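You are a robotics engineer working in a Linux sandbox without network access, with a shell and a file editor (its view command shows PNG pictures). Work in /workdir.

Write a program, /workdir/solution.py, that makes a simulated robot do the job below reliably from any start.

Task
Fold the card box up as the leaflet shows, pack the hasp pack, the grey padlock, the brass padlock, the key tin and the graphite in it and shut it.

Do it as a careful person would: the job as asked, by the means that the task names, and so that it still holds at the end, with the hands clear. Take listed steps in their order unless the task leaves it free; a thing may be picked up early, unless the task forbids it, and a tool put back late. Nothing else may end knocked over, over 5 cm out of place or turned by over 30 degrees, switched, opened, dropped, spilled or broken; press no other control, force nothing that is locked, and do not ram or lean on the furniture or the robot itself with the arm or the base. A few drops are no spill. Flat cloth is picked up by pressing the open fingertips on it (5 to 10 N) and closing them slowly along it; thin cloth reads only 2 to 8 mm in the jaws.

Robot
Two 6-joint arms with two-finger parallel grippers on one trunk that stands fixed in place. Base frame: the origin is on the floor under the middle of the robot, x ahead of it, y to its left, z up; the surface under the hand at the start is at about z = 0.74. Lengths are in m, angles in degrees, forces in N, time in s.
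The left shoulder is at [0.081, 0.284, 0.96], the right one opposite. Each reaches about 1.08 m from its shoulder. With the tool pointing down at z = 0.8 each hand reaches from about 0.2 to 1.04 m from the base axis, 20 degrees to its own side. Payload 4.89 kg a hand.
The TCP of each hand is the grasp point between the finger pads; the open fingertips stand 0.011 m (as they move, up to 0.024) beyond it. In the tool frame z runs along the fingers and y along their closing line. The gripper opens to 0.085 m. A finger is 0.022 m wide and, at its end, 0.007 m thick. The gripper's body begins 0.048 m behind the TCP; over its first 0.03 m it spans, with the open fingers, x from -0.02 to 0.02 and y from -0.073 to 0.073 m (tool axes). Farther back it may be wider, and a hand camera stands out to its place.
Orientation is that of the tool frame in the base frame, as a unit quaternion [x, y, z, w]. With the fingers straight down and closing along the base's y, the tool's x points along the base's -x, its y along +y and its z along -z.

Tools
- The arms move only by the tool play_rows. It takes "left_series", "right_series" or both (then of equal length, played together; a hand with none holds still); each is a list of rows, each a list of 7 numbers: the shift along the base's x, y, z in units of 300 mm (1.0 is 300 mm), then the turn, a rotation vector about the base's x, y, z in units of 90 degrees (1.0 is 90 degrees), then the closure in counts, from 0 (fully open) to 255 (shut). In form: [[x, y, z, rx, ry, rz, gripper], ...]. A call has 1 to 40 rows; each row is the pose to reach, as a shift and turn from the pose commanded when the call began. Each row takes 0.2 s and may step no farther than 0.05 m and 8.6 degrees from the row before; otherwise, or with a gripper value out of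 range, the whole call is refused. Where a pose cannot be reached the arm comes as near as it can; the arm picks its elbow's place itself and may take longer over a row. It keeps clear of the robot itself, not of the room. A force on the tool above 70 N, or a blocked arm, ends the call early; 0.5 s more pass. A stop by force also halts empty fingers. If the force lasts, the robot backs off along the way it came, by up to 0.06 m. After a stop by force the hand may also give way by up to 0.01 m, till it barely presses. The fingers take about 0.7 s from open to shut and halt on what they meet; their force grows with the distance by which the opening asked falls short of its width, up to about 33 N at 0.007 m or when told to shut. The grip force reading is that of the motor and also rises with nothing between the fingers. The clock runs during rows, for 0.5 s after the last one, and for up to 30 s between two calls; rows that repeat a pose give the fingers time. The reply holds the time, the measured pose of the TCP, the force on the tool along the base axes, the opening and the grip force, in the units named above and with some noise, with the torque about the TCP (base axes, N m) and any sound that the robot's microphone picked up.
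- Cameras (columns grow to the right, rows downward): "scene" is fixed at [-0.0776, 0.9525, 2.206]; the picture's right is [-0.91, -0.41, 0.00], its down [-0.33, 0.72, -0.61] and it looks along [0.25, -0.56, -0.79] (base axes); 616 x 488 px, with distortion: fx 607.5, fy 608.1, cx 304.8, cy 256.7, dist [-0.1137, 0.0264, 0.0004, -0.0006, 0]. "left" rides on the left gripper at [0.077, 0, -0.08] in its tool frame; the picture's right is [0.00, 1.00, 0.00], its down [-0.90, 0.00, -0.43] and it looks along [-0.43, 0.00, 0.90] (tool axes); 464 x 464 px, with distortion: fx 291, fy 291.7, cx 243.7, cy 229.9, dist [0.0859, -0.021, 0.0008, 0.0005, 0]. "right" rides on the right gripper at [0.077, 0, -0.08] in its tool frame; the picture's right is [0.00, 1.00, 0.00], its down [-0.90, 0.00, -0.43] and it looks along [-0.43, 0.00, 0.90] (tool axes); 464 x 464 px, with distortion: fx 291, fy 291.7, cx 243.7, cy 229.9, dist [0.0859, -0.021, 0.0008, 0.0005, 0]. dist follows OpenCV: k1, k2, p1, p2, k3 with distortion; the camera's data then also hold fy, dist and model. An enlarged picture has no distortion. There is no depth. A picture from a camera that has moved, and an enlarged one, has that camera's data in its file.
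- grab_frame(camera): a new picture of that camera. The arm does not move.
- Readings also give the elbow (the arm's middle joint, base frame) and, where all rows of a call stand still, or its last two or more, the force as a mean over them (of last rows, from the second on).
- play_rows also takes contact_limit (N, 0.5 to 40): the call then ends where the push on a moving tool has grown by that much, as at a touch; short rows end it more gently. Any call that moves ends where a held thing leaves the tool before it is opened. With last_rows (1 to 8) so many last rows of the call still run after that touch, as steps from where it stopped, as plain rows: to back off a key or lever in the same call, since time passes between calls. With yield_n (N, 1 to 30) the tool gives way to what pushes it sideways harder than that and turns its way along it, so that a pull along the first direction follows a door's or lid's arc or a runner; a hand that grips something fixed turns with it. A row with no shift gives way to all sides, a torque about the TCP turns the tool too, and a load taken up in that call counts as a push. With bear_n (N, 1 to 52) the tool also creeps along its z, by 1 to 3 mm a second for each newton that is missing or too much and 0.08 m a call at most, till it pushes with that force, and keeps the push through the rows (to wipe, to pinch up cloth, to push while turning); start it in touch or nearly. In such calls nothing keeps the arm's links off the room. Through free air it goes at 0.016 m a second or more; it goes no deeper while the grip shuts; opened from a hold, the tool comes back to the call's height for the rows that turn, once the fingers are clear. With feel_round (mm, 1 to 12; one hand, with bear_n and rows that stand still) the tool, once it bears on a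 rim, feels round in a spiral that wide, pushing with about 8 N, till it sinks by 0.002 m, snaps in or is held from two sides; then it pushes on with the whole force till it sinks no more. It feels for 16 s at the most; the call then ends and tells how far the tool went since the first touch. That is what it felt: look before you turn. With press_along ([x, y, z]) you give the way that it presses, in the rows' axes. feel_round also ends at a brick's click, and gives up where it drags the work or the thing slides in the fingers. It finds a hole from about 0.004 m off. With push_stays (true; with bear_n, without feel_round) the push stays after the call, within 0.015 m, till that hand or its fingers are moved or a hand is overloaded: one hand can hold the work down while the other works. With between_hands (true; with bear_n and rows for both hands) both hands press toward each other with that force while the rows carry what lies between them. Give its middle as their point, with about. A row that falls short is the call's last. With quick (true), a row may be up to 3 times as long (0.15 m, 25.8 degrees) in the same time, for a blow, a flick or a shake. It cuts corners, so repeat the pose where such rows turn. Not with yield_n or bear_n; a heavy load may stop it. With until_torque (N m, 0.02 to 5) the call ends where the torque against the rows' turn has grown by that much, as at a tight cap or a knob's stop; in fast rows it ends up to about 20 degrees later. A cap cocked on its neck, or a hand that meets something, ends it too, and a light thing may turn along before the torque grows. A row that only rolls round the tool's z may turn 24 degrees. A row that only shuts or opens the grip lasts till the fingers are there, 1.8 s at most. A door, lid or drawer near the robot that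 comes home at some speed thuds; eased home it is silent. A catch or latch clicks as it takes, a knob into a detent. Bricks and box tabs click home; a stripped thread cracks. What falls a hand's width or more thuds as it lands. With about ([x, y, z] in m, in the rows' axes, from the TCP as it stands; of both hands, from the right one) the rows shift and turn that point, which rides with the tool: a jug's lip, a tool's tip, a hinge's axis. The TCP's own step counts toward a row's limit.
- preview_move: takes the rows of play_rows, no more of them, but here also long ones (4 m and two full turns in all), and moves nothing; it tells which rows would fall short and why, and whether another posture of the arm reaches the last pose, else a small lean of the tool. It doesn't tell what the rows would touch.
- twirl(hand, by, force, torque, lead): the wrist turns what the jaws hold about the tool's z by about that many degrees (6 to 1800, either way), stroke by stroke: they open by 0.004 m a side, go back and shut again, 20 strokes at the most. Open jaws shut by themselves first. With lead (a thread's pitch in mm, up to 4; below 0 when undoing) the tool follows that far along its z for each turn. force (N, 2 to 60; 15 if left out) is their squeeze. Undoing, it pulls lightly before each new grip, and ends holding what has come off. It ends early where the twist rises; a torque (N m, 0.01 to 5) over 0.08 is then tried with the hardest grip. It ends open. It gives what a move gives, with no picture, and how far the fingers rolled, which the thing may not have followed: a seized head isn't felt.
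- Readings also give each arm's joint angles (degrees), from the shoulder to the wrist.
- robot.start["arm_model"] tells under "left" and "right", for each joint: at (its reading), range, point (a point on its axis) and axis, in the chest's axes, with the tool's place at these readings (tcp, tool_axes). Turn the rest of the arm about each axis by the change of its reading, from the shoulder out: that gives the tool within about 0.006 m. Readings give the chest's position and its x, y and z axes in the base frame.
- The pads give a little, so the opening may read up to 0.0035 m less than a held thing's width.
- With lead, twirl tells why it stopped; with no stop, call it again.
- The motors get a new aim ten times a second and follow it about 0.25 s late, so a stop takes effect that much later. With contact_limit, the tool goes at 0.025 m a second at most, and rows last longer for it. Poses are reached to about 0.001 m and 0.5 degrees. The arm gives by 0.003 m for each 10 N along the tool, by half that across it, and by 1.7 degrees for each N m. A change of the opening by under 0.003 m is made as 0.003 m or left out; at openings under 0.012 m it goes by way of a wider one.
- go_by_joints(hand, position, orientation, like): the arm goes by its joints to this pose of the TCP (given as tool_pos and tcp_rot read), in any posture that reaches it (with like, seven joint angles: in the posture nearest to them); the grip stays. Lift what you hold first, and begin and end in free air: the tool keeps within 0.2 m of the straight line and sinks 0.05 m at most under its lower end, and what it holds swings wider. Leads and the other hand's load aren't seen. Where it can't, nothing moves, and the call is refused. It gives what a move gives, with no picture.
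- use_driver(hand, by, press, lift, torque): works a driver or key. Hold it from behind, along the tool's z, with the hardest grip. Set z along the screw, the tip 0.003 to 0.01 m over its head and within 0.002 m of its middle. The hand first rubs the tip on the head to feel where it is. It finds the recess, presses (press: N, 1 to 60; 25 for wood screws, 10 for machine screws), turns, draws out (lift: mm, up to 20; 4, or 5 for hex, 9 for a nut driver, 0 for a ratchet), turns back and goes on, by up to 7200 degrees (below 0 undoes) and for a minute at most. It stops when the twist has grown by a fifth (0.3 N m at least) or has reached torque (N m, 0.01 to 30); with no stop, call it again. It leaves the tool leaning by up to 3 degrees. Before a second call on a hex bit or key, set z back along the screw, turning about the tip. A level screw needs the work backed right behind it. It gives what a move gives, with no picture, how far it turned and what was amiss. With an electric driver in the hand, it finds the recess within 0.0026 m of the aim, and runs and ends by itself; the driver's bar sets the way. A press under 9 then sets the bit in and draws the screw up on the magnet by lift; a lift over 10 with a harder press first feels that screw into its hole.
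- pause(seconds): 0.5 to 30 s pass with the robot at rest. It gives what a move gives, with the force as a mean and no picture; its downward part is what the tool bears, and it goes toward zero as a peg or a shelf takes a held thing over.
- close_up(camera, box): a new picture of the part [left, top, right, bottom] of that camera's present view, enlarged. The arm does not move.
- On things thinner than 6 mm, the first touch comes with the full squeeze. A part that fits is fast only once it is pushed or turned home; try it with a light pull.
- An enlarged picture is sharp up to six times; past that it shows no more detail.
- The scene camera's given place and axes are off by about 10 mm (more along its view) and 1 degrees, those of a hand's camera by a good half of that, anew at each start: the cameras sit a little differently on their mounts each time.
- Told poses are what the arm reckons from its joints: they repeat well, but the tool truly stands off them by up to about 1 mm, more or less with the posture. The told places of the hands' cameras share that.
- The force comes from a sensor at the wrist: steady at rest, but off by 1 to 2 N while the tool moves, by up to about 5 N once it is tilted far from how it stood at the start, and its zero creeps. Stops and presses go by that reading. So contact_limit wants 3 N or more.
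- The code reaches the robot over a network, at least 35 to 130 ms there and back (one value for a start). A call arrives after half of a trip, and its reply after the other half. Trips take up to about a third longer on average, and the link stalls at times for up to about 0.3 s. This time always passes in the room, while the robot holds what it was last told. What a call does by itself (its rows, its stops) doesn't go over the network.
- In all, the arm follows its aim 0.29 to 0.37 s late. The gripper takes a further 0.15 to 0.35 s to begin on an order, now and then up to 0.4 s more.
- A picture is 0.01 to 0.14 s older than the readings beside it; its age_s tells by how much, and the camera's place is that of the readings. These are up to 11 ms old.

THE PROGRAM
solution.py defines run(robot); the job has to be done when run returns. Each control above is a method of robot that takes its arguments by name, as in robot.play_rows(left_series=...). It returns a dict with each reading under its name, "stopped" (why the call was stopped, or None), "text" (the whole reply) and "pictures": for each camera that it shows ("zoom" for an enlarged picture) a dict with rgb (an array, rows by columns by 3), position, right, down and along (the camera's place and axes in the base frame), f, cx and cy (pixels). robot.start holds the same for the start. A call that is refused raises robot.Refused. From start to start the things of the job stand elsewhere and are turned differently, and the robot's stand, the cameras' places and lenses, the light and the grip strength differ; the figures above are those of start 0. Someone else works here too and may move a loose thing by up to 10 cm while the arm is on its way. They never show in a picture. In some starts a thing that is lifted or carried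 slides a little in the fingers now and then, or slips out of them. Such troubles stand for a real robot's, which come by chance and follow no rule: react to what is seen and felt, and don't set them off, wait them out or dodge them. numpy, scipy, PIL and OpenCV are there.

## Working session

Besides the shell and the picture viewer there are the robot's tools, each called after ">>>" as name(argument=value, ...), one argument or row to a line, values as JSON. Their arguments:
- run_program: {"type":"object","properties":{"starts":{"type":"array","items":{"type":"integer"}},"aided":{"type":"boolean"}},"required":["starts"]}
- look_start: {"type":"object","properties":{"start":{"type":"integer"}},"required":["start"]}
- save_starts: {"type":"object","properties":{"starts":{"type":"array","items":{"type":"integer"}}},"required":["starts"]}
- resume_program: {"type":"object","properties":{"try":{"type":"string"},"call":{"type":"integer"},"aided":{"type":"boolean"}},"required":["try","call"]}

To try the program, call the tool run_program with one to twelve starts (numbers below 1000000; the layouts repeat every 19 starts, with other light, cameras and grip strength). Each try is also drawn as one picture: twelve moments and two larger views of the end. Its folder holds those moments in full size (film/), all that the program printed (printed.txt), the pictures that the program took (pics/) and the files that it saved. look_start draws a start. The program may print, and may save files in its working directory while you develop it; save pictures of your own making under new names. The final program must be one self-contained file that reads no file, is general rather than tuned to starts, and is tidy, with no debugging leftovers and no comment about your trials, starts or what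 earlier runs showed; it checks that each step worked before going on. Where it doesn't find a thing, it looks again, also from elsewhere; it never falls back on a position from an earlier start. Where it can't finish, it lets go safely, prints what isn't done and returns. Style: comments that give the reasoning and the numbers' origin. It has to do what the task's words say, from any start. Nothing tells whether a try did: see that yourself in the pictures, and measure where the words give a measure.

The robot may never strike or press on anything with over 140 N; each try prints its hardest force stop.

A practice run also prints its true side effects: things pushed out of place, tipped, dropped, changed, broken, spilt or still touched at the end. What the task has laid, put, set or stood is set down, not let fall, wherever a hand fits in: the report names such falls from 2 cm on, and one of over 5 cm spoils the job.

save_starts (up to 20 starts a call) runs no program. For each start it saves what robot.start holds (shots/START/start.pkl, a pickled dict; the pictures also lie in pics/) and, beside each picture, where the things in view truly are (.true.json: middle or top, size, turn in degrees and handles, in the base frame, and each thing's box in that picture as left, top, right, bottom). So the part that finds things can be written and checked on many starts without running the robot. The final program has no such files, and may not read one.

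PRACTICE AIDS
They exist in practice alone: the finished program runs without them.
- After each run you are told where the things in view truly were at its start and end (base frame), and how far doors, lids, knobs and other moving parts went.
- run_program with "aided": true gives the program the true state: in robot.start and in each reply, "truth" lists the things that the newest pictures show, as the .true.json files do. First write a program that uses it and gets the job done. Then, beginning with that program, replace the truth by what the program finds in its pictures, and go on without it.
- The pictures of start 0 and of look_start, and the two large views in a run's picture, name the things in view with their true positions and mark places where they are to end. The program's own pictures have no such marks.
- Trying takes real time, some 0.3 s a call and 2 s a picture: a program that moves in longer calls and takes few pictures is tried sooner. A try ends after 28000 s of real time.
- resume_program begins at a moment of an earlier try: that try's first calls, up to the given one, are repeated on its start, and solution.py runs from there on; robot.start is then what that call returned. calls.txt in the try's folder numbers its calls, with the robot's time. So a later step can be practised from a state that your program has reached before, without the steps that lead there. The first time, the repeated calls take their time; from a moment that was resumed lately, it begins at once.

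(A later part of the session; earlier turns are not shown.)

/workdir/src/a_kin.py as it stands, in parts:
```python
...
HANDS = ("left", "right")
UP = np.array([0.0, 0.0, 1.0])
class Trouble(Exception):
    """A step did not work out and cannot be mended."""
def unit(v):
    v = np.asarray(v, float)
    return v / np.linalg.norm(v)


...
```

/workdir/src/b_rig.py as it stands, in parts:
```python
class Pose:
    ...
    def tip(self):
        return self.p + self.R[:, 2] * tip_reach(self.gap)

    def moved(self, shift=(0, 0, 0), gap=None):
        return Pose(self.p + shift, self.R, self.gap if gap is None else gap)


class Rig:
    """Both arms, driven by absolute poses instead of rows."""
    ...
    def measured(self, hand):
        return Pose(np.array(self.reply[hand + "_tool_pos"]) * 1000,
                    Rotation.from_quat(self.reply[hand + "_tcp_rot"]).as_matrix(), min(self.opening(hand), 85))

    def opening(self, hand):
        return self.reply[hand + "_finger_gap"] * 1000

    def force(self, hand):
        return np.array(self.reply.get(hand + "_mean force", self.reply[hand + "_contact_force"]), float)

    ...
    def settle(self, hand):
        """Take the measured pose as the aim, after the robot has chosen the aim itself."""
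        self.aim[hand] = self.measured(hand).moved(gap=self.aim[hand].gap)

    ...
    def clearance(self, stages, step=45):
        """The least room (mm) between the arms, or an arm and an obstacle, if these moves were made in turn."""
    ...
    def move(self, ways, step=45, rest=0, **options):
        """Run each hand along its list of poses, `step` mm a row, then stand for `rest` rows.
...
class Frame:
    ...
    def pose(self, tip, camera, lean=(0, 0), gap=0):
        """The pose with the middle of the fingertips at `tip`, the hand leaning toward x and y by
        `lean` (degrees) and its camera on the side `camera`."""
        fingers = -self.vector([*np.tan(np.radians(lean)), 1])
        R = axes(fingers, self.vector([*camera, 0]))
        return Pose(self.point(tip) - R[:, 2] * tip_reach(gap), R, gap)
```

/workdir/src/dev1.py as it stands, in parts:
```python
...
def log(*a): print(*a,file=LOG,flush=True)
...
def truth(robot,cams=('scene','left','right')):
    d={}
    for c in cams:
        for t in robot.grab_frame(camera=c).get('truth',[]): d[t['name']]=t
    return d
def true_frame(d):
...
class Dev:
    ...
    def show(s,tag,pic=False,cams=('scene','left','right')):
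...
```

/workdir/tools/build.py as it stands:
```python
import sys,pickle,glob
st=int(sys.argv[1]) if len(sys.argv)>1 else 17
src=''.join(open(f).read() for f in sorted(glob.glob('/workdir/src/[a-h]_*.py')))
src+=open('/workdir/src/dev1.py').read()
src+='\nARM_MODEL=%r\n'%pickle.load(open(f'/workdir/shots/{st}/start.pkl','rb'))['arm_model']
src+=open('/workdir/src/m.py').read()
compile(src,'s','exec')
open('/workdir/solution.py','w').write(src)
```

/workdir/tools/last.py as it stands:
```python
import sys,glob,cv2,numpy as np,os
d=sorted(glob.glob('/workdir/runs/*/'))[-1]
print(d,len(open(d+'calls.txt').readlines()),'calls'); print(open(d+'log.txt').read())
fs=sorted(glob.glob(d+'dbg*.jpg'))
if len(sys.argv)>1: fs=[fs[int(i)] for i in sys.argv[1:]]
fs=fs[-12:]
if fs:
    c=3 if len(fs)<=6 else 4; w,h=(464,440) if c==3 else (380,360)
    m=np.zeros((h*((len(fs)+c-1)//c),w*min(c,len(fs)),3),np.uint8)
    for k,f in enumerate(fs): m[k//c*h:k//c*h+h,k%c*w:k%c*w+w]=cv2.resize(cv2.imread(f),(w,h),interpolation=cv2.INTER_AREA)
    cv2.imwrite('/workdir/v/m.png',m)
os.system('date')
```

```bash
cd /workdir; python3 tools/last.py
```

```text
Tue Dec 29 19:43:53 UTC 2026
/workdir/runs/019_start17/ 72 calls
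    tip [-160.5  -25.1    0.3] out 53.5 base [ 273.  -153.   764.5] M [-11.4   4.3   1. ]
[9s] down FL [-6.5  8.7 32.7] FR [ 0.3  0.7 -0.9] at[0.1 0.2 1. ] tilt0  
    tip [-157.2  -25.4   -0.1] out 50.2 base [ 276.1 -154.1  764.1] M [-6.3  0.5  1. ]
[11s] in0 FL [-6.4  8.5 32.6] FR [-0.1  0.4 -0.1] at[0.1 0.2 1. ] tilt0  
    tip [-156.2  -25.3    0.2] out 49.2 base [ 277.3 -154.3  764.4] M [-2.7 10.7  1. ]
[12s] in2 FL [-6.1  8.1 32.4] FR [-2.3  1.2 -0.1] at[ 0.4 -0.8  1. ] tilt0  
    tip [-155.2  -26.    -0.1] out 48.2 base [ 278.1 -155.2  764.1] M [-4.2 16.5  0. ]
[14s] in4 FL [-4.5  8.2 32.5] FR [-5.9 -0.   0.9] at[ 0.4 -0.8  1. ] tilt0  
    tip [-153.6  -26.7   -0.1] out 46.6 base [ 279.6 -156.2  764.1] M [-11.2  15.7  -2. ]
[15s] in7 FL [-3.2  7.7 32.2] FR [-9.8 -2.1  1.2] at[ 1.6 -1.5  1. ] tilt0  
    tip [-153.8  -26.4    1.3] out 46.8 base [ 279.5 -155.9  765.5] M [-12.6   9.2  -1. ]
[16s] up2 FL [-3.5  7.6 32.1] FR [-8.4 -2.3 -1.1] at[ 1.6 -1.5  1. ] tilt0 rs=2 
    tip [-153.6  -26.5    3.7] out 46.6 base [ 279.6 -156.   767.9] M [-10.   10.9  -2. ]
[18s] up5 FL [-3.6  7.5 32.1] FR [-7.6 -2.2 -1.3] at[ 1.6 -1.5  1. ] tilt0 rs=4 
    tip [-149.8  -25.1   10. ] out 42.8 base [ 283.5 -155.6  774.2] M [-1.4 -6.6 -2. ]
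[20s] up10 FL [-3.6  7.4 32.2] FR [-3.8 -1.1 -1.9] at[ 1.6 -1.5  1. ] tilt0 rs=0 
    tip [-160.7   50.    -0.3] out 53.7 base [292.4 -82.5 763.9] M [-4.1 12.4  1. ]
[24s] down FL [-3.6  7.1 32.2] FR [0.3 0.1 1.8] at[-0.3 -0.4  1. ] tilt0  
    tip [-157.3   49.9   -0.4] out 50.3 base [295.7 -83.4 763.8] M [-3.1  4.4 -1. ]
[26s] in0 FL [-3.6  7.  32.2] FR [-0.3  1.1  1.1] at[-0.3 -0.4  1. ] tilt0  
    tip [-156.2   49.6   -0.3] out 49.2 base [296.7 -84.  763.9] M [-12.1   7.3   0. ]
[28s] in2 FL [-3.5  6.9 32.1] FR [-3.   1.3  2.7] at[-0.3 -0.4  1. ] tilt0  
    tip [-155.8   49.5   -0.4] out 48.8 base [297.2 -84.1 763.8] M [-14.5   8.8   0. ]
[29s] in4 FL [-4.5  7.1 33.6] FR [-6.7  0.4  3.4] at[-0.3 -0.4  1. ] tilt0  
    tip [-154.5   49.4   -0.4] out 47.5 base [298.6 -84.6 763.8] M [-5.8 27.4  1. ]
[31s] in7 FL [-3.6  5.8 33.3] FR [-11.9  -0.8   4.6] at[ 0.9 -1.2  1. ] tilt0  
    tip [-154.1   49.2   -0.1] out 47.1 base [298.9 -84.8 764.1] M [-8.  23.8  0. ]
[32s] up2 FL [-3.6  5.1 33.7] FR [-10.1   1.   -1. ] at[ 0.9 -1.2  1. ] tilt0  
    tip [-153.7   49.     3.2] out 46.7 base [299.3 -85.2 767.4] M [-0.7 23.5 -1. ]
[34s] up5 FL [-3.3  4.9 33.6] FR [-9.9  1.  -1.6] at[ 1.9 -0.9  1. ] tilt0 rs=4 
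    tip [-153.1   48.8    7.8] out 46.1 base [299.8 -85.4 772. ] M [-9.4 21.4 -1. ]
[36s] up10 FL [-3.3  4.8 33.7] FR [-8.4 -0.1 -2.7] at[ 1.9 -0.9  1. ] tilt0 rs=10 
    tip [-161.   -70.1   -0.6] out 54.0 base [ 264.4 -199.9  763.6] M [-7.  -0.7  1. ]
[41s] down FL [-3.5  4.8 33.9] FR [ 0.   0.7 -0.7] at[0.3 0.  1. ] tilt0 rs=0 
    tip [-157.2  -70.4   -1.1] out 50.2 base [ 268.  -201.1  763.1] M [-10.9  -1.7   1. ]
[43s] in0 FL [-3.5  4.5 33.9] FR [-0.2  0.6 -0.2] at[0.3 0.  1. ] tilt0  
    tip [-156.1  -70.4   -1. ] out 49.1 base [ 269.2 -201.4  763.2] M [-10.2   3.6   0. ]
[44s] in2 FL [-3.4  4.5 33.8] FR [-2.9 -0.   0.1] at[0.3 0.  1. ] tilt0  
    tip [-155.6  -70.4   -1. ] out 48.6 base [ 269.8 -201.5  763.2] M [-5.3 13.1  0. ]
[46s] in4 FL [-3.3  4.4 33.6] FR [-6.6 -0.6  0.8] at[0.3 0.  1. ] tilt0  
    tip [-154.3  -71.3   -0.9] out 47.3 base [ 270.9 -202.7  763.3] M [-10.4  17.    1. ]
[47s] in7 FL [-2.5  4.1 33.4] FR [-10.4  -1.2   1.7] at[ 0.6 -0.9  1. ] tilt0  
    tip [-153.8  -71.9    0.1] out 46.8 base [ 271.2 -203.4  764.3] M [-13.6  21.3  -1. ]
[49s] up2 FL [-2.2  3.8 33.5] FR [-9.4 -1.2 -0.8] at[ 1.5 -0.7  1. ] tilt0 rs=1 
    tip [-153.6  -71.9    3.4] out 46.6 base [ 271.4 -203.4  767.6] M [-16.7  21.6  -1. ]
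[50s] up5 FL [-2.4  3.8 33.5] FR [-8.7 -2.  -1.9] at[ 1.5 -0.7  1. ] tilt0 rs=5 
    tip [-153.   -71.2    7.8] out 46.0 base [ 272.1 -202.9  772. ] M [-9.9 15.  -1. ]
[52s] up10 FL [-2.3  3.8 33.5] FR [-7.1 -1.8 -2.5] at[ 1.5 -0.7  1. ] tilt0 rs=10 
```

View /workdir/v/m.png

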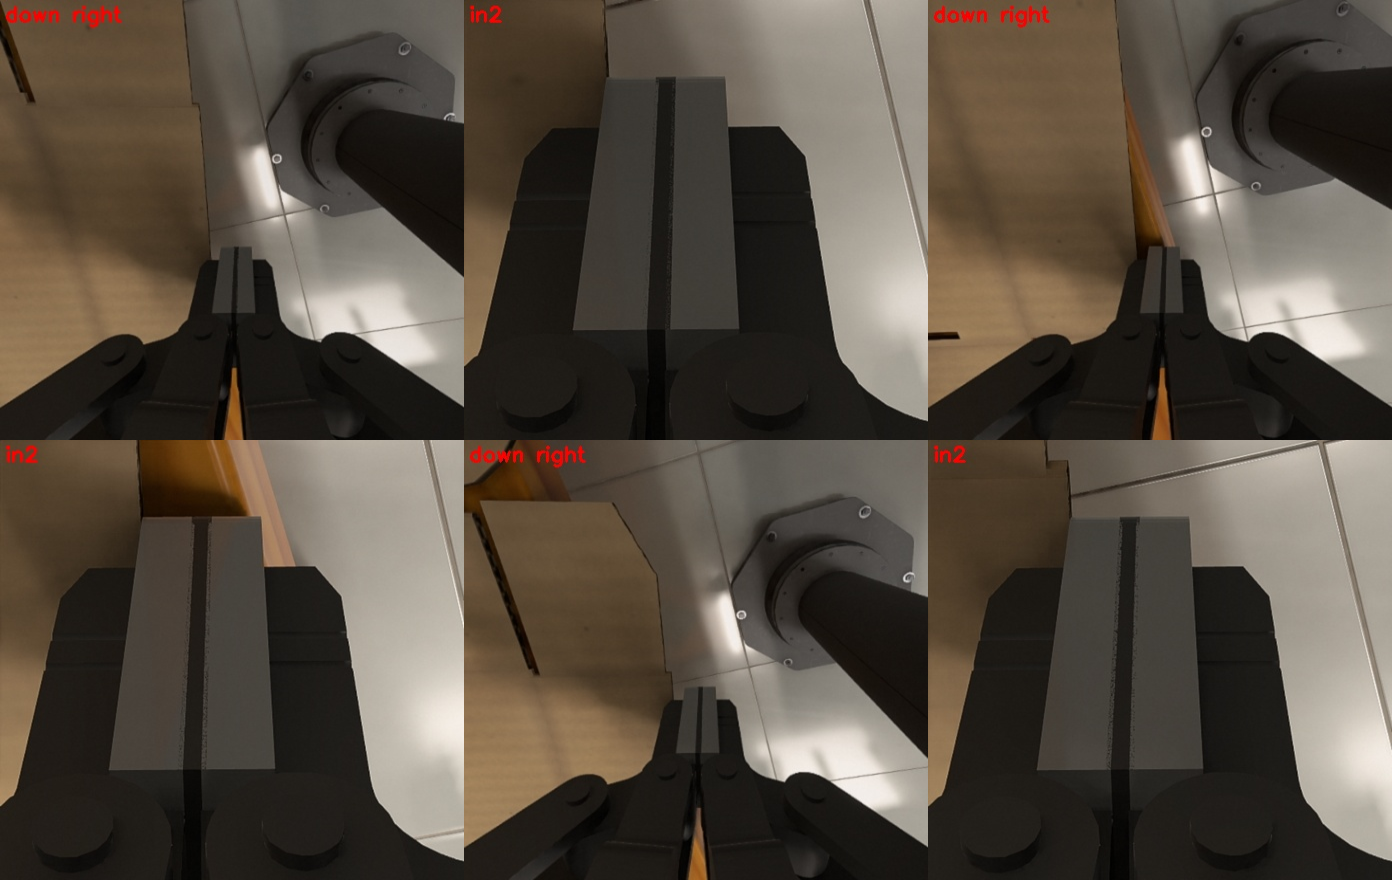

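```bash
cd /workdir
cat > src/f_job.py <<'E'


def sweep(a, b, step):
    return np.radians(np.linspace(a, b, int(abs(b - a) / step) + 2))


def ray(angle):
    return np.array([np.cos(angle), np.sin(angle)])


class Job:
    def __init__(self, robot):
        self.rig = Rig(robot)
        self.dev = Dev(self)
        self.locate()
        self.front, self.back = HANDS[::-1] if self.box.mirrored else HANDS

    def locate(self):
        self.box = true_frame(truth(self.rig.robot))

    def go(self, ways, **options):
        stop = self.rig.move(ways, **options)
        if stop:
            raise Trouble(stop)

    def wait(self, seconds):
        self.rig.reply = self.rig.robot.pause(seconds=seconds)

    def over(self, pose, height=110):
        return pose.moved(UP * max(0, self.box.origin[2] + height - pose.tip[2]))

    def travel(self, goals, height=110):
        """Up, across and down to the goals: together where there is room, else in turn or round each other."""
        up = {h: self.over(self.rig.aim[h], height) for h in goals}
        down = {h: [self.over(goal, height), goal] for h, goal in goals.items()}
        direct = {h: [up[h]] + down[h] for h in goals}
        options = [[direct]]
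        if len(goals) == 2:
            options += [[{h: direct[h]} for h in order] for order in (HANDS, HANDS[::-1])]
        for aside in (70, 150):
            out = {h: np.array([0, aside if h == "left" else -aside, 0]) for h in goals}
            options.append([{h: [up[h], up[h].moved(out[h])] for h in goals},
                            {h: [down[h][0].moved(out[h])] for h in goals}, down])
        best, most = None, 0
        for stages in options:
            try:
                room = self.rig.clearance(stages)
            except Trouble:
                continue
            if room > most + 2:
                best, most = stages, room
            if room > 20:
                break
        if best is None:
            raise Trouble("no free way was found for the arms")
        for ways in best:
            self.go(ways)

    def press(self, hand, newtons=45):
        aim = self.rig.aim[hand]
        down = aim.moved(-UP * (aim.tip[2] - self.box.origin[2] + 2))
        self.go({hand: [down]}, step=4)
        self.go({hand: [down]}, rest=2, bear_n=newtons, press_along=[0, 0, -1], push_stays=True)
        self.rig.settle(hand)

    def release(self, hand):
        goal = self.rig.aim[hand].moved(UP * 25)
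        if self.rig.move({hand: [goal]}, step=13, rest=1):
            self.go({hand: [goal]}, step=13, rest=1)
        self.rig.settle(hand)

    def flap_pose(self, hinge, out, camera):
        def at(outward, height, gap=0):
            return self.box.pose([*(np.array(hinge) + np.array(out) * outward), height], camera, gap=gap)
        return at

    def pry(self, hand, at, length, angle):
        out = unit(at(1, 0).p - at(0, 0).p)
        reach = length - 9
        zero = self.rig.force(hand)
        self.go({hand: [at(length + 9, 3), at(length + 9, -1.5)]}, step=3)
        table = -1.5 + max(0.3 * (self.rig.force(hand) - zero)[2], 0.5)
        log('   table', round(table,1), self.box.axes @ self.rig.force(hand))
        for _ in range(3):
            self.go({hand: [at(5.7 + reach, table - 0.5)]}, step=4)
            push = (self.rig.force(hand) - zero) @ out
            log('   push', round(push, 1), round(reach,1), self.box.axes @ self.rig.force(hand))
            if push > 14:
                break
            reach -= min(4, (16.5 - push) / 1.5)
        self.go({hand: [at(5.7 + reach * np.cos(a), table + (reach + 2) * np.sin(a)) for a in sweep(3, angle, 5)]}, step=8)
        self.dev.show('pried', cams=[hand])

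    def crease(self, hand, at, length, peak, hold):
        r = length - 13

        def inward(a):
            gap = np.interp(np.degrees(a), [30, 90], [55, 24])
            if a <= np.pi / 2:
                return at(length * np.cos(a) + 1.5 * np.sin(a) - gap / 2, max(5, length * np.sin(a) - 12), gap)
            return at(r * np.cos(a) + 1.5 * np.sin(a) - gap / 2, 1.5 + r * np.sin(a) - 1.5 * np.cos(a), gap)

        self.go({hand: [at(length, length - 5), at(length + 12, length - 15), at(length + 12, length - 10, 55),
                        at(length + 4 - 27.5, length - 10, 55)]}, step=12, rest=1)
        self.go({hand: [inward(a) for a in sweep(0, peak, 10)]}, step=12, rest=1)
        if hold:
            self.wait(hold)
        self.dev.show('peak', cams=[hand])
        self.go({hand: [inward(a) for a in sweep(peak, 95, 15)] + [at(8, r, 40), at(8, length + 12, 40)]}, step=12)

    def side(self, s):
        worker, holder = (self.front, self.back)[::s]
        at = self.flap_pose((s * 101.3, s * 25), (s, 0), (0, s))
        self.travel({holder: self.box.pose((-s * 45, -s * 45, 10), (0, -s), (0, -s * 15), 50), worker: at(58.5, 10)})
        self.press(holder)
        self.pry(worker, at, 49.5, 50)
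        self.crease(worker, at, 49.5, 153, 10)
        self.release(holder)
        self.dev.show('side')

    def ear(self, hand, s, e):
        def at(inner, outer, y, z=16):
            return self.box.pose((s * (inner + outer) / 2, e * y, z), (0, e), gap=outer - inner)
        self.travel({hand: at(145, 197, 126)}, 75)
        self.go({hand: [at(100, 152, 132), at(75, 127, 122), at(66, 118, 104), at(64, 116, 72)]}, step=12)
        self.go({hand: [at(77, 104, 66)]}, rest=3)
        self.go({hand: [at(77, 104, 48)]}, step=8, rest=1)
        self.dev.show('ear peak', cams=[hand])
        self.go({hand: [at(77, 104, 70), at(66, 116, 76), at(66, 116, 104), at(66, 116, 112, 75)]}, step=14)
        self.dev.show('ear', hand)

    def front_ears(self):
        self.locate()
        self.travel({self.back: self.box.pose((0, -60, 10), (0, -1), (0, -12), 60),
                     self.front: self.box.pose((0, 140, 110), (0, 1))})
        self.press(self.back)
        for s in (1, -1):
            self.ear(self.front, s, 1)

    def front_wall(self):
        hand = self.front
        self.locate()
        at = self.flap_pose((0, 141.3), (0, 1), (-1, 0))
        self.travel({hand: at(61, 10)}, 80)
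        self.pry(hand, at, 52, 60)

        def inner(y, z, gap=44):
            return self.box.pose((0, y + gap / 2, z), (-1, 0), gap=gap)

        def pushing(wall, top, total, outer=None):
            wall, top, total = np.radians([wall, wall + top, total])
            hinge = np.array([89, 1.5]) + 48.9 * ray(wall) + 6.8 * ray(top)
            normal = ray(total - np.pi / 2)
            if total < np.radians(95):
                y, z = hinge + 48 * ray(total) + (13.5, -15)
            else:
                corner = min([(0, 0), (-5.7, 0), (-12.7, 6.5)], key=lambda c: normal @ c)
                y, z = hinge + 35 * ray(total) + 1.5 * normal - corner
            return inner(y, z, 44 if outer is None else outer - y)

        self.go({hand: [at(48, 48), at(70, 34), inner(208, 30), inner(208, 6)]}, step=12)
        self.dev.show('off', cams=[hand])
        self.go({hand: [pushing(*a) for a in ((0, 8, 28), (2, 15, 50), (8, 20, 75), (18, 22, 94), (35, 23, 115), (55, 24, 140))]}, step=10)
        self.dev.show('up', cams=[hand])
        self.go({hand: [pushing(*a) for a in ((72, 25, 160), (88, 25, 178))]}, step=8)
        self.dev.show('flat', hand)
        for a in ((90, 35, 195, 96), (90, 45, 212, 92), (90, 55, 230, 91), (90, 65, 245, 91), (90, 75, 257, 91), (90, 85, 266, 90.5), (90, 90, 274, 89.5)):
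            self.go({hand: [pushing(*a)]}, step=4, rest=3)
            self.dev.show(str(a[2]), hand if a[2] in (212, 245, 274) else False, cams=[hand])
            log('    gap', self.rig.aim[hand].gap, self.rig.opening(hand), self.rig.reply[hand + '_gripper_force'])
        log(self.rig.reply['text'][-400:])
        self.go({hand: [inner(70, 22, 30)]}, rest=3)
        self.go({hand: [inner(70, 90, 30)]}, step=20)
        self.dev.show('free', hand)
E
cat > src/m.py <<'E'

def run(robot):
    j=Job(robot)
    try:
        out=[]
        for c in (20,60,100,140,180,200,220,235,245):
            r=robot.play_rows(left_series=[[0]*6+[c]],right_series=[[0]*6+[c]]); out.append((c,r['left_finger_gap'],r['right_finger_gap']))
        log(out)
        j.side(-1); j.locate(); j.side(1); j.front_ears(); j.front_wall()
    except Trouble as e:
        log('TROUBLE',e); j.dev.show('trouble',True)
E
python3 tools/build.py 17
```

```text
(no output)
```

>>> run_program(
  starts=[17],
  aided=true,
)

```text
start 17: the program ran to its end; ended at 155 s after 116 calls; force stops 0; side effects: kit box is still touched; picture: runs/020_start17/film.png
truly, at the start (base frame, m): card box middle [0.435, -0.168, 0.741], turned 166.0 degrees; hasp pack middle [0.537, 0.242, 0.76], turned -45.0 degrees; card box inside top [0.434, -0.17, 0.743], turned 166.0 degrees; grey padlock middle [0.533, 0.126, 0.76], turned -45.0 degrees; brass padlock middle [0.469, 0.186, 0.759], turned -45.0 degrees; key tin middle [0.634, 0.193, 0.76], turned -45.0 degrees; graphite middle [0.592, 0.286, 0.76], turned -45.0 degrees; box leaflet middle [0.832, -0.185, 0.873], turned -89.0 degrees; card box left front ear middle [0.585, -0.088, 0.741], turned to -0.0 degrees (shut 90.0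, open 0.0); card box left side middle [0.557, -0.199, 0.741], turned to 0.0 degrees (shut 90.0, open 0.0); card box left back ear middle [0.529, -0.309, 0.741], turned to 0.0 degrees (shut 90.0, open 0.0); shed set board middle [0.556, 0.207, 0.745], turned -45.0 degrees; card box front wall middle [0.463, -0.058, 0.741], turned to -0.0 degrees (shut 90.0, open 0.0); card box wall top middle [0.469, -0.031, 0.741], turned to -0.0 degrees (shut 90.0, open 0.0); card box inner wall middle [0.476, -0.004, 0.741], turned to -0.0 degrees (shut 90.0, open 0.0); card box back wall middle [0.407, -0.279, 0.741], turned to -0.0 degrees (shut 90.0, open 0.0)
truly, at the end (base frame, m): card box middle [0.44, -0.171, 0.741], turned 167.0 degrees; hasp pack middle [0.537, 0.242, 0.76], turned -45.0 degrees; card box inside top [0.439, -0.172, 0.743], turned 167.0 degrees; key tin middle [0.634, 0.193, 0.76], turned -45.0 degrees; graphite middle [0.592, 0.286, 0.76], turned -45.0 degrees; card box back wall middle [0.414, -0.282, 0.741], turned to 0.0 degrees (shut 90.0, open 0.0); card box left front ear middle [0.533, -0.1, 0.769], turned to 82.4 degrees (shut 90.0, open 0.0); card box front wall middle [0.465, -0.06, 0.742], turned to 0.5 degrees (shut 90.0, open 0.0); card box left back ear middle [0.516, -0.304, 0.766], turned to -0.6 degrees (shut 90.0, open 0.0); card box left side middle [0.541, -0.194, 0.766], turned to 83.4 degrees (shut 90.0, open 0.0); card box wall top middle [0.471, -0.032, 0.742], turned to 2.1 degrees (shut 90.0, open 0.0); card box inner wall middle [0.477, -0.008, 0.751], turned to 19.9 degrees (shut 90.0, open 0.0); card box right back ear middle [0.292, -0.253, 0.748], turned to 0.0 degrees (shut 90.0, open 0.0); card box right side middle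 [0.317, -0.143, 0.748], turned to 15.5 degrees (shut 90.0, open 0.0); card box lid middle [0.39, -0.387, 0.742], turned to -0.0 degrees (shut 90.0, open 0.0); card box right front ear middle [0.343, -0.031, 0.748], turned to 0.1 degrees (shut 90.0, open 0.0)
truly, parts that move: card box left front ear turns from 90 (shut) to 0 (open) degrees: -0 at the start, -11.9 to 154.1 on the way, 82.4 at the end; card box left side turns from 90 (shut) to 0 (open) degrees: 0 at the start, 0 to 140.2 on the way, 83.4 at the end; card box left back ear turns from 90 (shut) to 0 (open) degrees: 0 at the start, -11.9 to 0 on the way, -0.6 at the end; card box front wall turns from 90 (shut) to 0 (open) degrees: -0 at the start, -0 to 0.5 on the way, 0.5 at the end; card box wall top turns from 90 (shut) to 0 (open) degrees: -0 at the start, -0 to 13.6 on the way, 2.1 at the end; card box inner wall turns from 90 (shut) to 0 (open) degrees: -0 at the start, -0 to 46.7 on the way, 19.9 at the end; card box back wall turns from 90 (shut) to 0 (open) degrees: -0 at the start, -0 to -0 on the way, 0 at the end; card box right side turns from 90 (shut) to 0 (open) degrees: -0 at the start, -0 to 40.8 on the way, 15.5 at the end
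```

```bash
cd /workdir; python3 tools/last.py
```

```text
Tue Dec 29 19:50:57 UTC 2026
/workdir/runs/020_start17/ 116 calls
[(20, 0.0783, 0.0779), (60, 0.0651, 0.0651), (100, 0.0525, 0.0521), (140, 0.0384, 0.038), (180, 0.0252, 0.0252), (200, 0.0185, 0.0181), (220, 0.0111, 0.0111), (235, 0.0063, 0.0063), (245, 0.0027, 0.0036)]
   table -1.0 [-0.3 -0.2 -0.1]
   push 13.7 40.5 [-13.9  -1.6   2.4]
   push 15.6 38.7 [-15.8  -3.4   3.1]
[28s] pried FL [-3.7  3.9 42.5] FR [-15.1  -5.4   6. ] at[ 5.3 -0.4  1. ] tilt0 rs=41 
[46s] peak FL [-4.7  3.3 44.8] FR [-0.3  0.1 -0.8] at[ 5.3 -0.4  1. ] tilt0 rs=16 
[52s] side FL [-0.3  0.1 -0.6] FR [ 0.2  0.7 -0.6] at[ 4.3 -0.7  2. ] tilt0  
   table -1.0 [ 0.6 -0.9  1.8]
   push 18.6 40.5 [18.8 -0.3  0.7]
[64s] pried FL [11.6  2.7  6.6] FR [-4.8  1.1 45.8] at[-1.3  0.9  1. ] tilt0 ls=48 
[84s] peak FL [ 5.  -0.7  8. ] FR [-4.4  1.3 45.8] at[-1.3  0.9  1. ] tilt0 ls=140 lfe=-12 lbe=-12 
[89s] side FL [ 0.4 -0.5  0.1] FR [ 0.8  1.  -0.2] at[-1. -0.  2.] tilt0 ls=83 lfe=-1 lbe=-1 
[103s] ear peak FL [ 0.6  0.8 -0.3] FR [-3.6 -0.4 44.1] at[ 0.1 -0.5  1. ] tilt0 lfe=154 ls=88 
[106s] ear FL [ 0.7 -0.1  0.1] FR [-3.  -0.3 43.4] at[ 0.1 -0.5  1. ] tilt0 lfe=82 ls=84 
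[115s] ear peak FL [0.7 0.4 0.4] FR [-3.7  1.2 45.8] at[ 1.1 -0.3  1. ] tilt0  
[118s] ear FL [ 0.3  0.1 -0.2] FR [-3.5  0.7 45.2] at[ 1.1 -0.3  1. ] tilt0  
   table -0.2 [0.7 0.2 5.3]
   push 17.9 43 [ 0.5 17.5  4.2]
[129s] pried FL [ 0.1 10.6 10.3] FR [-2.9 -2.  45.2] at[ 0.3 -1.4  1. ] tilt0 iw=47 wt=14 
[131s] off FL [-4.4  0.4 12.9] FR [-2.9 -1.5 44.7] at[ 0.3 -1.4  1. ] tilt0 iw=19 wt=1 
[136s] up FL [-0.  -0.4  0. ] FR [-3.1 -1.1 45.3] at[ 0.3 -1.4  1. ] tilt0 wt=2 
[138s] flat FL [ 0.1 -0.2  0.5] FR [-3.2 -1.1 45.6] at[ 0.3 -1.4  1. ] tilt0  
[140s] 195 FL [ 0.3 -0.4  0.2] FR [-3.1 -1.2 45.3] at[ 0.3 -1.4  1. ] tilt0  
    gap 45.095952254958284 44.699999999999996 0.2
[143s] 212 FL [ 0.2 -0.5  0.3] FR [-3.  -1.2 45.3] at[ 0.3 -1.4  1. ] tilt0  
    gap 38.284888373893246 37.6 0.1
[145s] 230 FL [ 0.5 -0.5  0.5] FR [-3.  -1.1 45.2] at[ 0.3 -1.4  1. ] tilt0  
    gap 31.216866904872482 31.5 0.1
[147s] 245 FL [0.1 0.1 0.4] FR [-3.  -1.  45.2] at[ 0.3 -1.4  1. ] tilt0  
    gap 24.313993793328663 24.8 0.0
[148s] 257 FL [-0.3 -0.2  0.6] FR [-2.9 -1.  45.2] at[ 0.3 -1.4  1. ] tilt0  
    gap 17.9031376179788 17.6 0.0
[150s] 266 FL [-0.2 -0.4  0.2] FR [-2.9 -0.9 45.2] at[ 0.3 -1.4  1. ] tilt0  
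    gap 12.211946603458003 12.8 0.1
[152s] 274 FL [ 0.4 -0.8  0.2] FR [-2.9 -0.9 45.2] at[ 0.3 -1.4  1. ] tilt0  
    gap 6.354869494345351 7.1000000000000005 0.1
]
right_still pressing with: 45
right_moment: [-0.3, 0.52, 0.19]
right_finger_gap: 0.0636
right_gripper_force: 18.4
right_joint angles: [1.0, 17.9, 0.0, 143.3, 164.0, 78.7, -75.9]
right_elbow: [0.19, -0.4109, 1.3641]
left joints allow a turn about the tool's z of: [200.0, -140.0]
chest position: [-0.0007, 0.0001, 0.9601]
chest axes: [[1.0, 0.0, 0.0007], [0.0, 1.0, -0.0003], [-0.0007, 0.0003, 1.0]]
[155s] free FL [ 0.2 -0.5  0.1] FR [-2.5 -1.  44.8] at[ 1.3 -1.2  1. ] tilt0  
```

View /workdir/v/m.png

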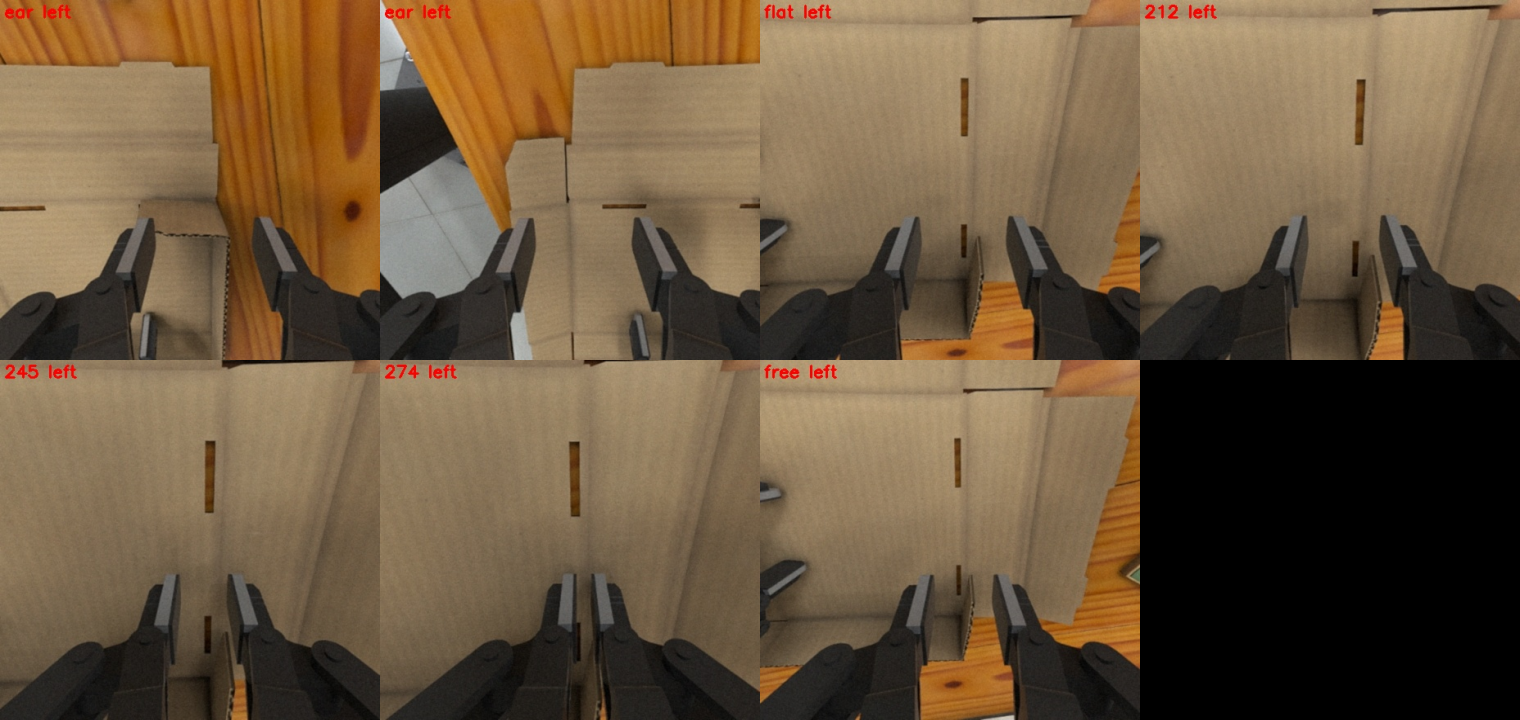

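```bash
cd /workdir
python3 - <<'E'
import re
s=open('/workdir/src/f_job.py').read()
a=s.index('    def flap_pose'); b=s.index('    def ear(')
s=s[:a]+'''    def flap_pose(self, hinge, out, camera):
        """Poses for a flap, given by where the end of the outer finger's pad is."""
        hinge, out = np.array(hinge, float), np.array(out, float)

        def at(outward, height, gap=70, lean=3.5):
            half = gap / 2 * ray(np.radians(lean))
            return self.box.pose([*(hinge + out * (outward - half[0])), height + half[1]], camera, out * lean, gap)
        return at

    def pry(self, hand, at, length):
        out = unit(at(1, 0).p - at(0, 0).p)
        reach = length - 10
        zero = self.rig.force(hand)
        self.go({hand: [at(length + 4, 3), at(length + 4, -1.2)]}, step=3)
        table = -1.2 + max(0.3 * (self.rig.force(hand) - zero)[2], 0.5)
        log('   table', round(table,1), self.box.axes @ self.rig.force(hand))
        for _ in range(3):
            self.go({hand: [at(reach, table - 0.5)]}, step=5)
            push = (self.rig.force(hand) - zero) @ out
            log('   push', round(push, 1), round(reach,1), self.box.axes @ self.rig.force(hand), self.rig.opening(hand), (self.rig.measured(hand).p-self.rig.aim[hand].p)@out)
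            if push > 12:
                break
            reach -= min(5, (14.5 - push) / 1.2)
        self.dev.show('pushed', cams=[hand])
        way = []
        for a in sweep(3, 55, 5):
            r = np.interp(np.degrees(a), [15, 55], [reach, length - 3])
            way.append(at(r * np.cos(a), table + (r + 2) * np.sin(a)))
        self.go({hand: way}, step=8)
        self.dev.show('pried', cams=[hand])

    def crease(self, hand, at, length, peak, hold):
        r = length - 13

        def inward(a):
            return at(r * np.cos(a) + 1.5 * np.sin(a), 1.5 + r * np.sin(a) - 1.5 * np.cos(a), 30)

        self.go({hand: [at(length * 0.3, r + 3, 45)] + [inward(a) for a in sweep(90, peak, 10)]}, step=8, rest=1)
        if hold:
            self.wait(hold)
        self.dev.show('peak', cams=[hand])
        self.go({hand: [inward(a) for a in sweep(peak, 95, 15)] + [at(22, r, 40), at(22, length + 12, 40)]}, step=12)

    def side(self, s):
        worker, holder = (self.front, self.back)[::s]
        at = self.flap_pose((s * 101.3, s * 20), (s, 0), (0, s))
        self.travel({holder: self.box.pose((-s * 55, -s * 35, 10), (0, -s), (0, -s * 15), 50), worker: at(53.5, 10)})
        self.press(holder)
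        self.pry(worker, at, 49.5)
        self.crease(worker, at, 49.5, 156, 10)
        self.release(holder)
        self.dev.show('side')

'''+s[b:]
a=s.index('        at = self.flap_pose((0, 141.3)'); b=s.index('        def inner(y')
s=s[:a]+'''        at = self.flap_pose((0, 141.3), (0, 1), (-1, 0))
        self.travel({hand: at(56, 10)}, 80)
        self.pry(hand, at, 52)
        self.go({hand: [at(10, 50, 55), at(-15, 62, 44), at(-30, 68, 44)]}, step=8)
        self.dev.show('first', cams=[hand])

'''+s[b:]
a=s.index("        self.go({hand: [at(48, 48)"); b=s.index("        self.dev.show('up', cams")
s=s[:a]+'''        self.go({hand: [at(0, 62, 44), at(45, 50, 44), at(45, 85, 44), inner(200, 85), inner(200, 30)]}, step=15)
        self.dev.show('off', cams=[hand])
        self.go({hand: [pushing(*a) for a in ((12, 15, 65), (18, 20, 80), (25, 22, 94), (38, 23, 115), (55, 24, 140))]}, step=10)
'''+s[b:]
open('/workdir/src/f_job.py','w').write(s)
E
cat > src/m.py <<'E'

def run(robot):
    j=Job(robot)
    try:
        j.side(-1); j.locate(); j.side(1); j.front_ears(); j.front_wall()
    except Trouble as e:
        log('TROUBLE',e); j.dev.show('trouble',True)
E
python3 tools/build.py 17
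```

```text
(no output)
```

>>> run_program(
  starts=[17],
  aided=true,
)

```text
start 17: the program ran to its end; ended at 137 s after 109 calls; force stops 0; side effects: kit box is still touched; picture: runs/021_start17/film.png
truly, at the start (base frame, m): card box middle [0.435, -0.168, 0.741], turned 166.0 degrees; hasp pack middle [0.537, 0.242, 0.76], turned -45.0 degrees; card box inside top [0.434, -0.17, 0.743], turned 166.0 degrees; grey padlock middle [0.533, 0.126, 0.76], turned -45.0 degrees; brass padlock middle [0.469, 0.186, 0.759], turned -45.0 degrees; key tin middle [0.634, 0.193, 0.76], turned -45.0 degrees; graphite middle [0.592, 0.286, 0.76], turned -45.0 degrees; box leaflet middle [0.832, -0.185, 0.873], turned -89.0 degrees; card box left front ear middle [0.585, -0.088, 0.741], turned to -0.0 degrees (shut 90.0, open 0.0); card box left side middle [0.557, -0.199, 0.741], turned to 0.0 degrees (shut 90.0, open 0.0); card box left back ear middle [0.529, -0.309, 0.741], turned to 0.0 degrees (shut 90.0, open 0.0); shed set board middle [0.556, 0.207, 0.745], turned -45.0 degrees; card box front wall middle [0.463, -0.058, 0.741], turned to -0.0 degrees (shut 90.0, open 0.0); card box wall top middle [0.469, -0.031, 0.741], turned to -0.0 degrees (shut 90.0, open 0.0); card box inner wall middle [0.476, -0.004, 0.741], turned to -0.0 degrees (shut 90.0, open 0.0); card box back wall middle [0.407, -0.279, 0.741], turned to -0.0 degrees (shut 90.0, open 0.0)
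truly, at the end (base frame, m): card box middle [0.439, -0.169, 0.741], turned 167.0 degrees; hasp pack middle [0.537, 0.242, 0.76], turned -45.0 degrees; card box inside top [0.438, -0.171, 0.743], turned 167.0 degrees; key tin middle [0.634, 0.193, 0.76], turned -45.0 degrees; graphite middle [0.592, 0.286, 0.76], turned -45.0 degrees; card box back wall middle [0.413, -0.28, 0.741], turned to 0.0 degrees (shut 90.0, open 0.0); card box front wall middle [0.464, -0.058, 0.743], turned to 2.4 degrees (shut 90.0, open 0.0); card box inner wall middle [0.474, -0.012, 0.764], turned to 1.1 degrees (shut 90.0, open 0.0); card box wall top middle [0.47, -0.032, 0.746], turned to 37.5 degrees (shut 90.0, open 0.0); card box left back ear middle [0.536, -0.307, 0.747], turned to 0.0 degrees (shut 90.0, open 0.0); card box right back ear middle [0.291, -0.252, 0.742], turned to 0.0 degrees (shut 90.0, open 0.0); card box left side middle [0.561, -0.197, 0.747], turned to 12.1 degrees (shut 90.0, open 0.0); card box right side middle [0.316, -0.141, 0.742], turned to 2.3 degrees (shut 90.0, open 0.0); card box lid middle [0.389, -0.386, 0.742], turned to -0.0 degrees (shut 90.0, open 0.0); card box left front ear middle [0.586, -0.085, 0.747], turned to 0.0 degrees (shut 90.0, open 0.0); card box right front ear middle [0.341, -0.029, 0.742], turned to 0.0 degrees (shut 90.0, open 0.0)
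truly, parts that move: card box left front ear turns from 90 (shut) to 0 (open) degrees: -0 at the start, -0 to -0 on the way, 0 at the end; card box left side turns from 90 (shut) to 0 (open) degrees: 0 at the start, 0 to 12.1 on the way, 12.1 at the end; card box left back ear turns from 90 (shut) to 0 (open) degrees: 0 at the start, 0 to 0 on the way, 0 at the end; card box front wall turns from 90 (shut) to 0 (open) degrees: -0 at the start, -0 to 4.2 on the way, 2.4 at the end; card box wall top turns from 90 (shut) to 0 (open) degrees: -0 at the start, -0 to 37.6 on the way, 37.5 at the end; card box inner wall turns from 90 (shut) to 0 (open) degrees: -0 at the start, -0 to 15 on the way, 1.1 at the end; card box back wall turns from 90 (shut) to 0 (open) degrees: -0 at the start, -0 to -0 on the way, 0 at the end; card box right side turns from 90 (shut) to 0 (open) degrees: -0 at the start, -0 to 2.3 on the way, 2.3 at the end
```

```bash
cd /workdir; python3 tools/last.py
```

```text
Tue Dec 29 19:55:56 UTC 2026
/workdir/runs/021_start17/ 109 calls
   table -0.7 [ 1.   0.1 -0.3]
   push 13.1 39.5 [-13.1  -2.5   1.2] 72.0 4.774921193203762
[11s] pushed FL [-4.8  4.3 44.1] FR [-13.1  -2.5   1.2] at[3.1 0.  1. ] tilt0  
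[14s] pried FL [-4.7  4.4 44.1] FR [ 0.3  0.2 -0.4] at[ 3.4 -0.9  1. ] tilt0 rs=2 
[28s] peak FL [-4.7  4.  44. ] FR [ 0.3  0.4 -0.3] at[ 3.4 -0.9  1. ] tilt0  
[34s] side FL [ 0.   0.  -0.3] FR [ 0.4  0.1 -0.3] at[ 3.4 -0.9  2. ] tilt0  
   table -0.5 [0.  0.4 2.4]
   push 21.1 39.5 [21.6  1.7  0.3] 72.9 6.828638451017129
[43s] pushed FL [21.6  1.7  0.3] FR [-5.3 -0.8 45.4] at[-1.   0.6  1. ] tilt0 ls=3 
[46s] pried FL [0.5 0.2 0.2] FR [-5.5 -0.8 45.1] at[-1.   0.6  1. ] tilt0 ls=12 
[60s] peak FL [ 1.  -0.2  0.8] FR [-4.9 -0.8 45. ] at[-1.   0.6  1. ] tilt0  
[65s] side FL [-0.1 -0.3 -0.6] FR [0.1 0.  0.1] at[-1.   0.6  1. ] tilt0  
[80s] ear peak FL [0.3 0.1 0.7] FR [-3.6 -1.5 44.1] at[ 0.7 -0.3  1. ] tilt0  
[84s] ear FL [-0.2 -0.4  0.5] FR [-3.7 -1.2 44.6] at[ 0.7 -0.3  1. ] tilt0  
[93s] ear peak FL [ 0.8 -0.2 -0.1] FR [-3.1  0.3 44.6] at[ 0.7 -0.3  1. ] tilt0  
[96s] ear FL [ 0.  -0.2 -0.3] FR [-2.6 -0.2 44.3] at[ 0.7 -0.3  1. ] tilt0  
   table 0.1 [-1.8  0.2  5.3]
   push 20.5 42 [ 1.1 20.5  0.9] 72.9 6.160809623315383
[104s] pushed FL [ 1.1 20.5  0.9] FR [-2.9 -1.8 44.1] at[ 0.1 -0.5  1. ] tilt0  
[107s] pried FL [1.1 7.8 3.8] FR [-2.9 -3.6 43.8] at[ 0.4 -1.5  1. ] tilt0 iw=15 wt=31 fw=4 
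[109s] first FL [ 0.3 -0.1 -0.3] FR [-3.2 -3.2 44.1] at[ 0.4 -1.5  1. ] tilt0 fw=2 iw=1 wt=38 
[114s] off FL [ 0.6 -0.3  1. ] FR [-2.6 -2.9 44.1] at[ 0.1 -0.5  1. ] tilt0  
[117s] up FL [ 0.4 -0.3  0.4] FR [-2.9 -2.3 44.3] at[ 0.1 -0.5  1. ] tilt0  
[119s] flat FL [-0.3 -0.4  0.6] FR [-2.8 -2.  44.2] at[ 0.1 -0.5  1. ] tilt0  
[122s] 195 FL [ 0.3 -0.8  0.6] FR [-2.9 -2.2 44.2] at[ 0.1 -0.5  1. ] tilt0  
    gap 45.095952254958284 44.1 0.1
[124s] 212 FL [ 0.2 -0.8  0.6] FR [-2.9 -2.1 44.2] at[ 0.1 -0.5  1. ] tilt0  
    gap 38.284888373893246 38.0 0.0
[126s] 230 FL [ 0.3 -0.1  0.7] FR [-2.8 -2.  44.1] at[ 0.1 -0.5  1. ] tilt0  
    gap 31.216866904872482 30.900000000000002 0.1
[128s] 245 FL [ 0.2 -0.3  0. ] FR [-2.8 -1.9 44. ] at[ 0.1 -0.5  1. ] tilt0  
    gap 24.313993793328663 23.900000000000002 0.1
[130s] 257 FL [-0.1  0.3  0.6] FR [-2.8 -1.8 44. ] at[ 1.1 -0.3  1. ] tilt0  
    gap 17.9031376179788 18.1 0.0
[132s] 266 FL [-0.4 -0.3  0.8] FR [-2.7 -1.8 44. ] at[ 1.1 -0.3  1. ] tilt0  
    gap 12.211946603458003 12.0 0.0
[133s] 274 FL [ 0.1 -0.2  0.7] FR [-2.7 -1.7 44. ] at[ 1.1 -0.3  1. ] tilt0  
    gap 6.354869494345351 6.1000000000000005 0.1
5]
right_still pressing with: 45
right_moment: [-0.33, 0.36, 0.12]
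right_finger_gap: 0.0636
right_gripper_force: 17.8
right_joint angles: [0.9, 17.9, 0.0, 143.7, 164.8, 78.4, -75.4]
right_elbow: [0.191, -0.411, 1.3639]
left joints allow a turn about the tool's z of: [200.0, -140.0]
chest position: [-0.0007, 0.0002, 0.96]
chest axes: [[1.0, 0.0, 0.0007], [0.0, 1.0, -0.0003], [-0.0007, 0.0003, 1.0]]
[136s] free FL [ 0.3 -0.4 -0.4] FR [-2.7 -1.6 43.6] at[ 1.1 -0.3  1. ] tilt0  
```

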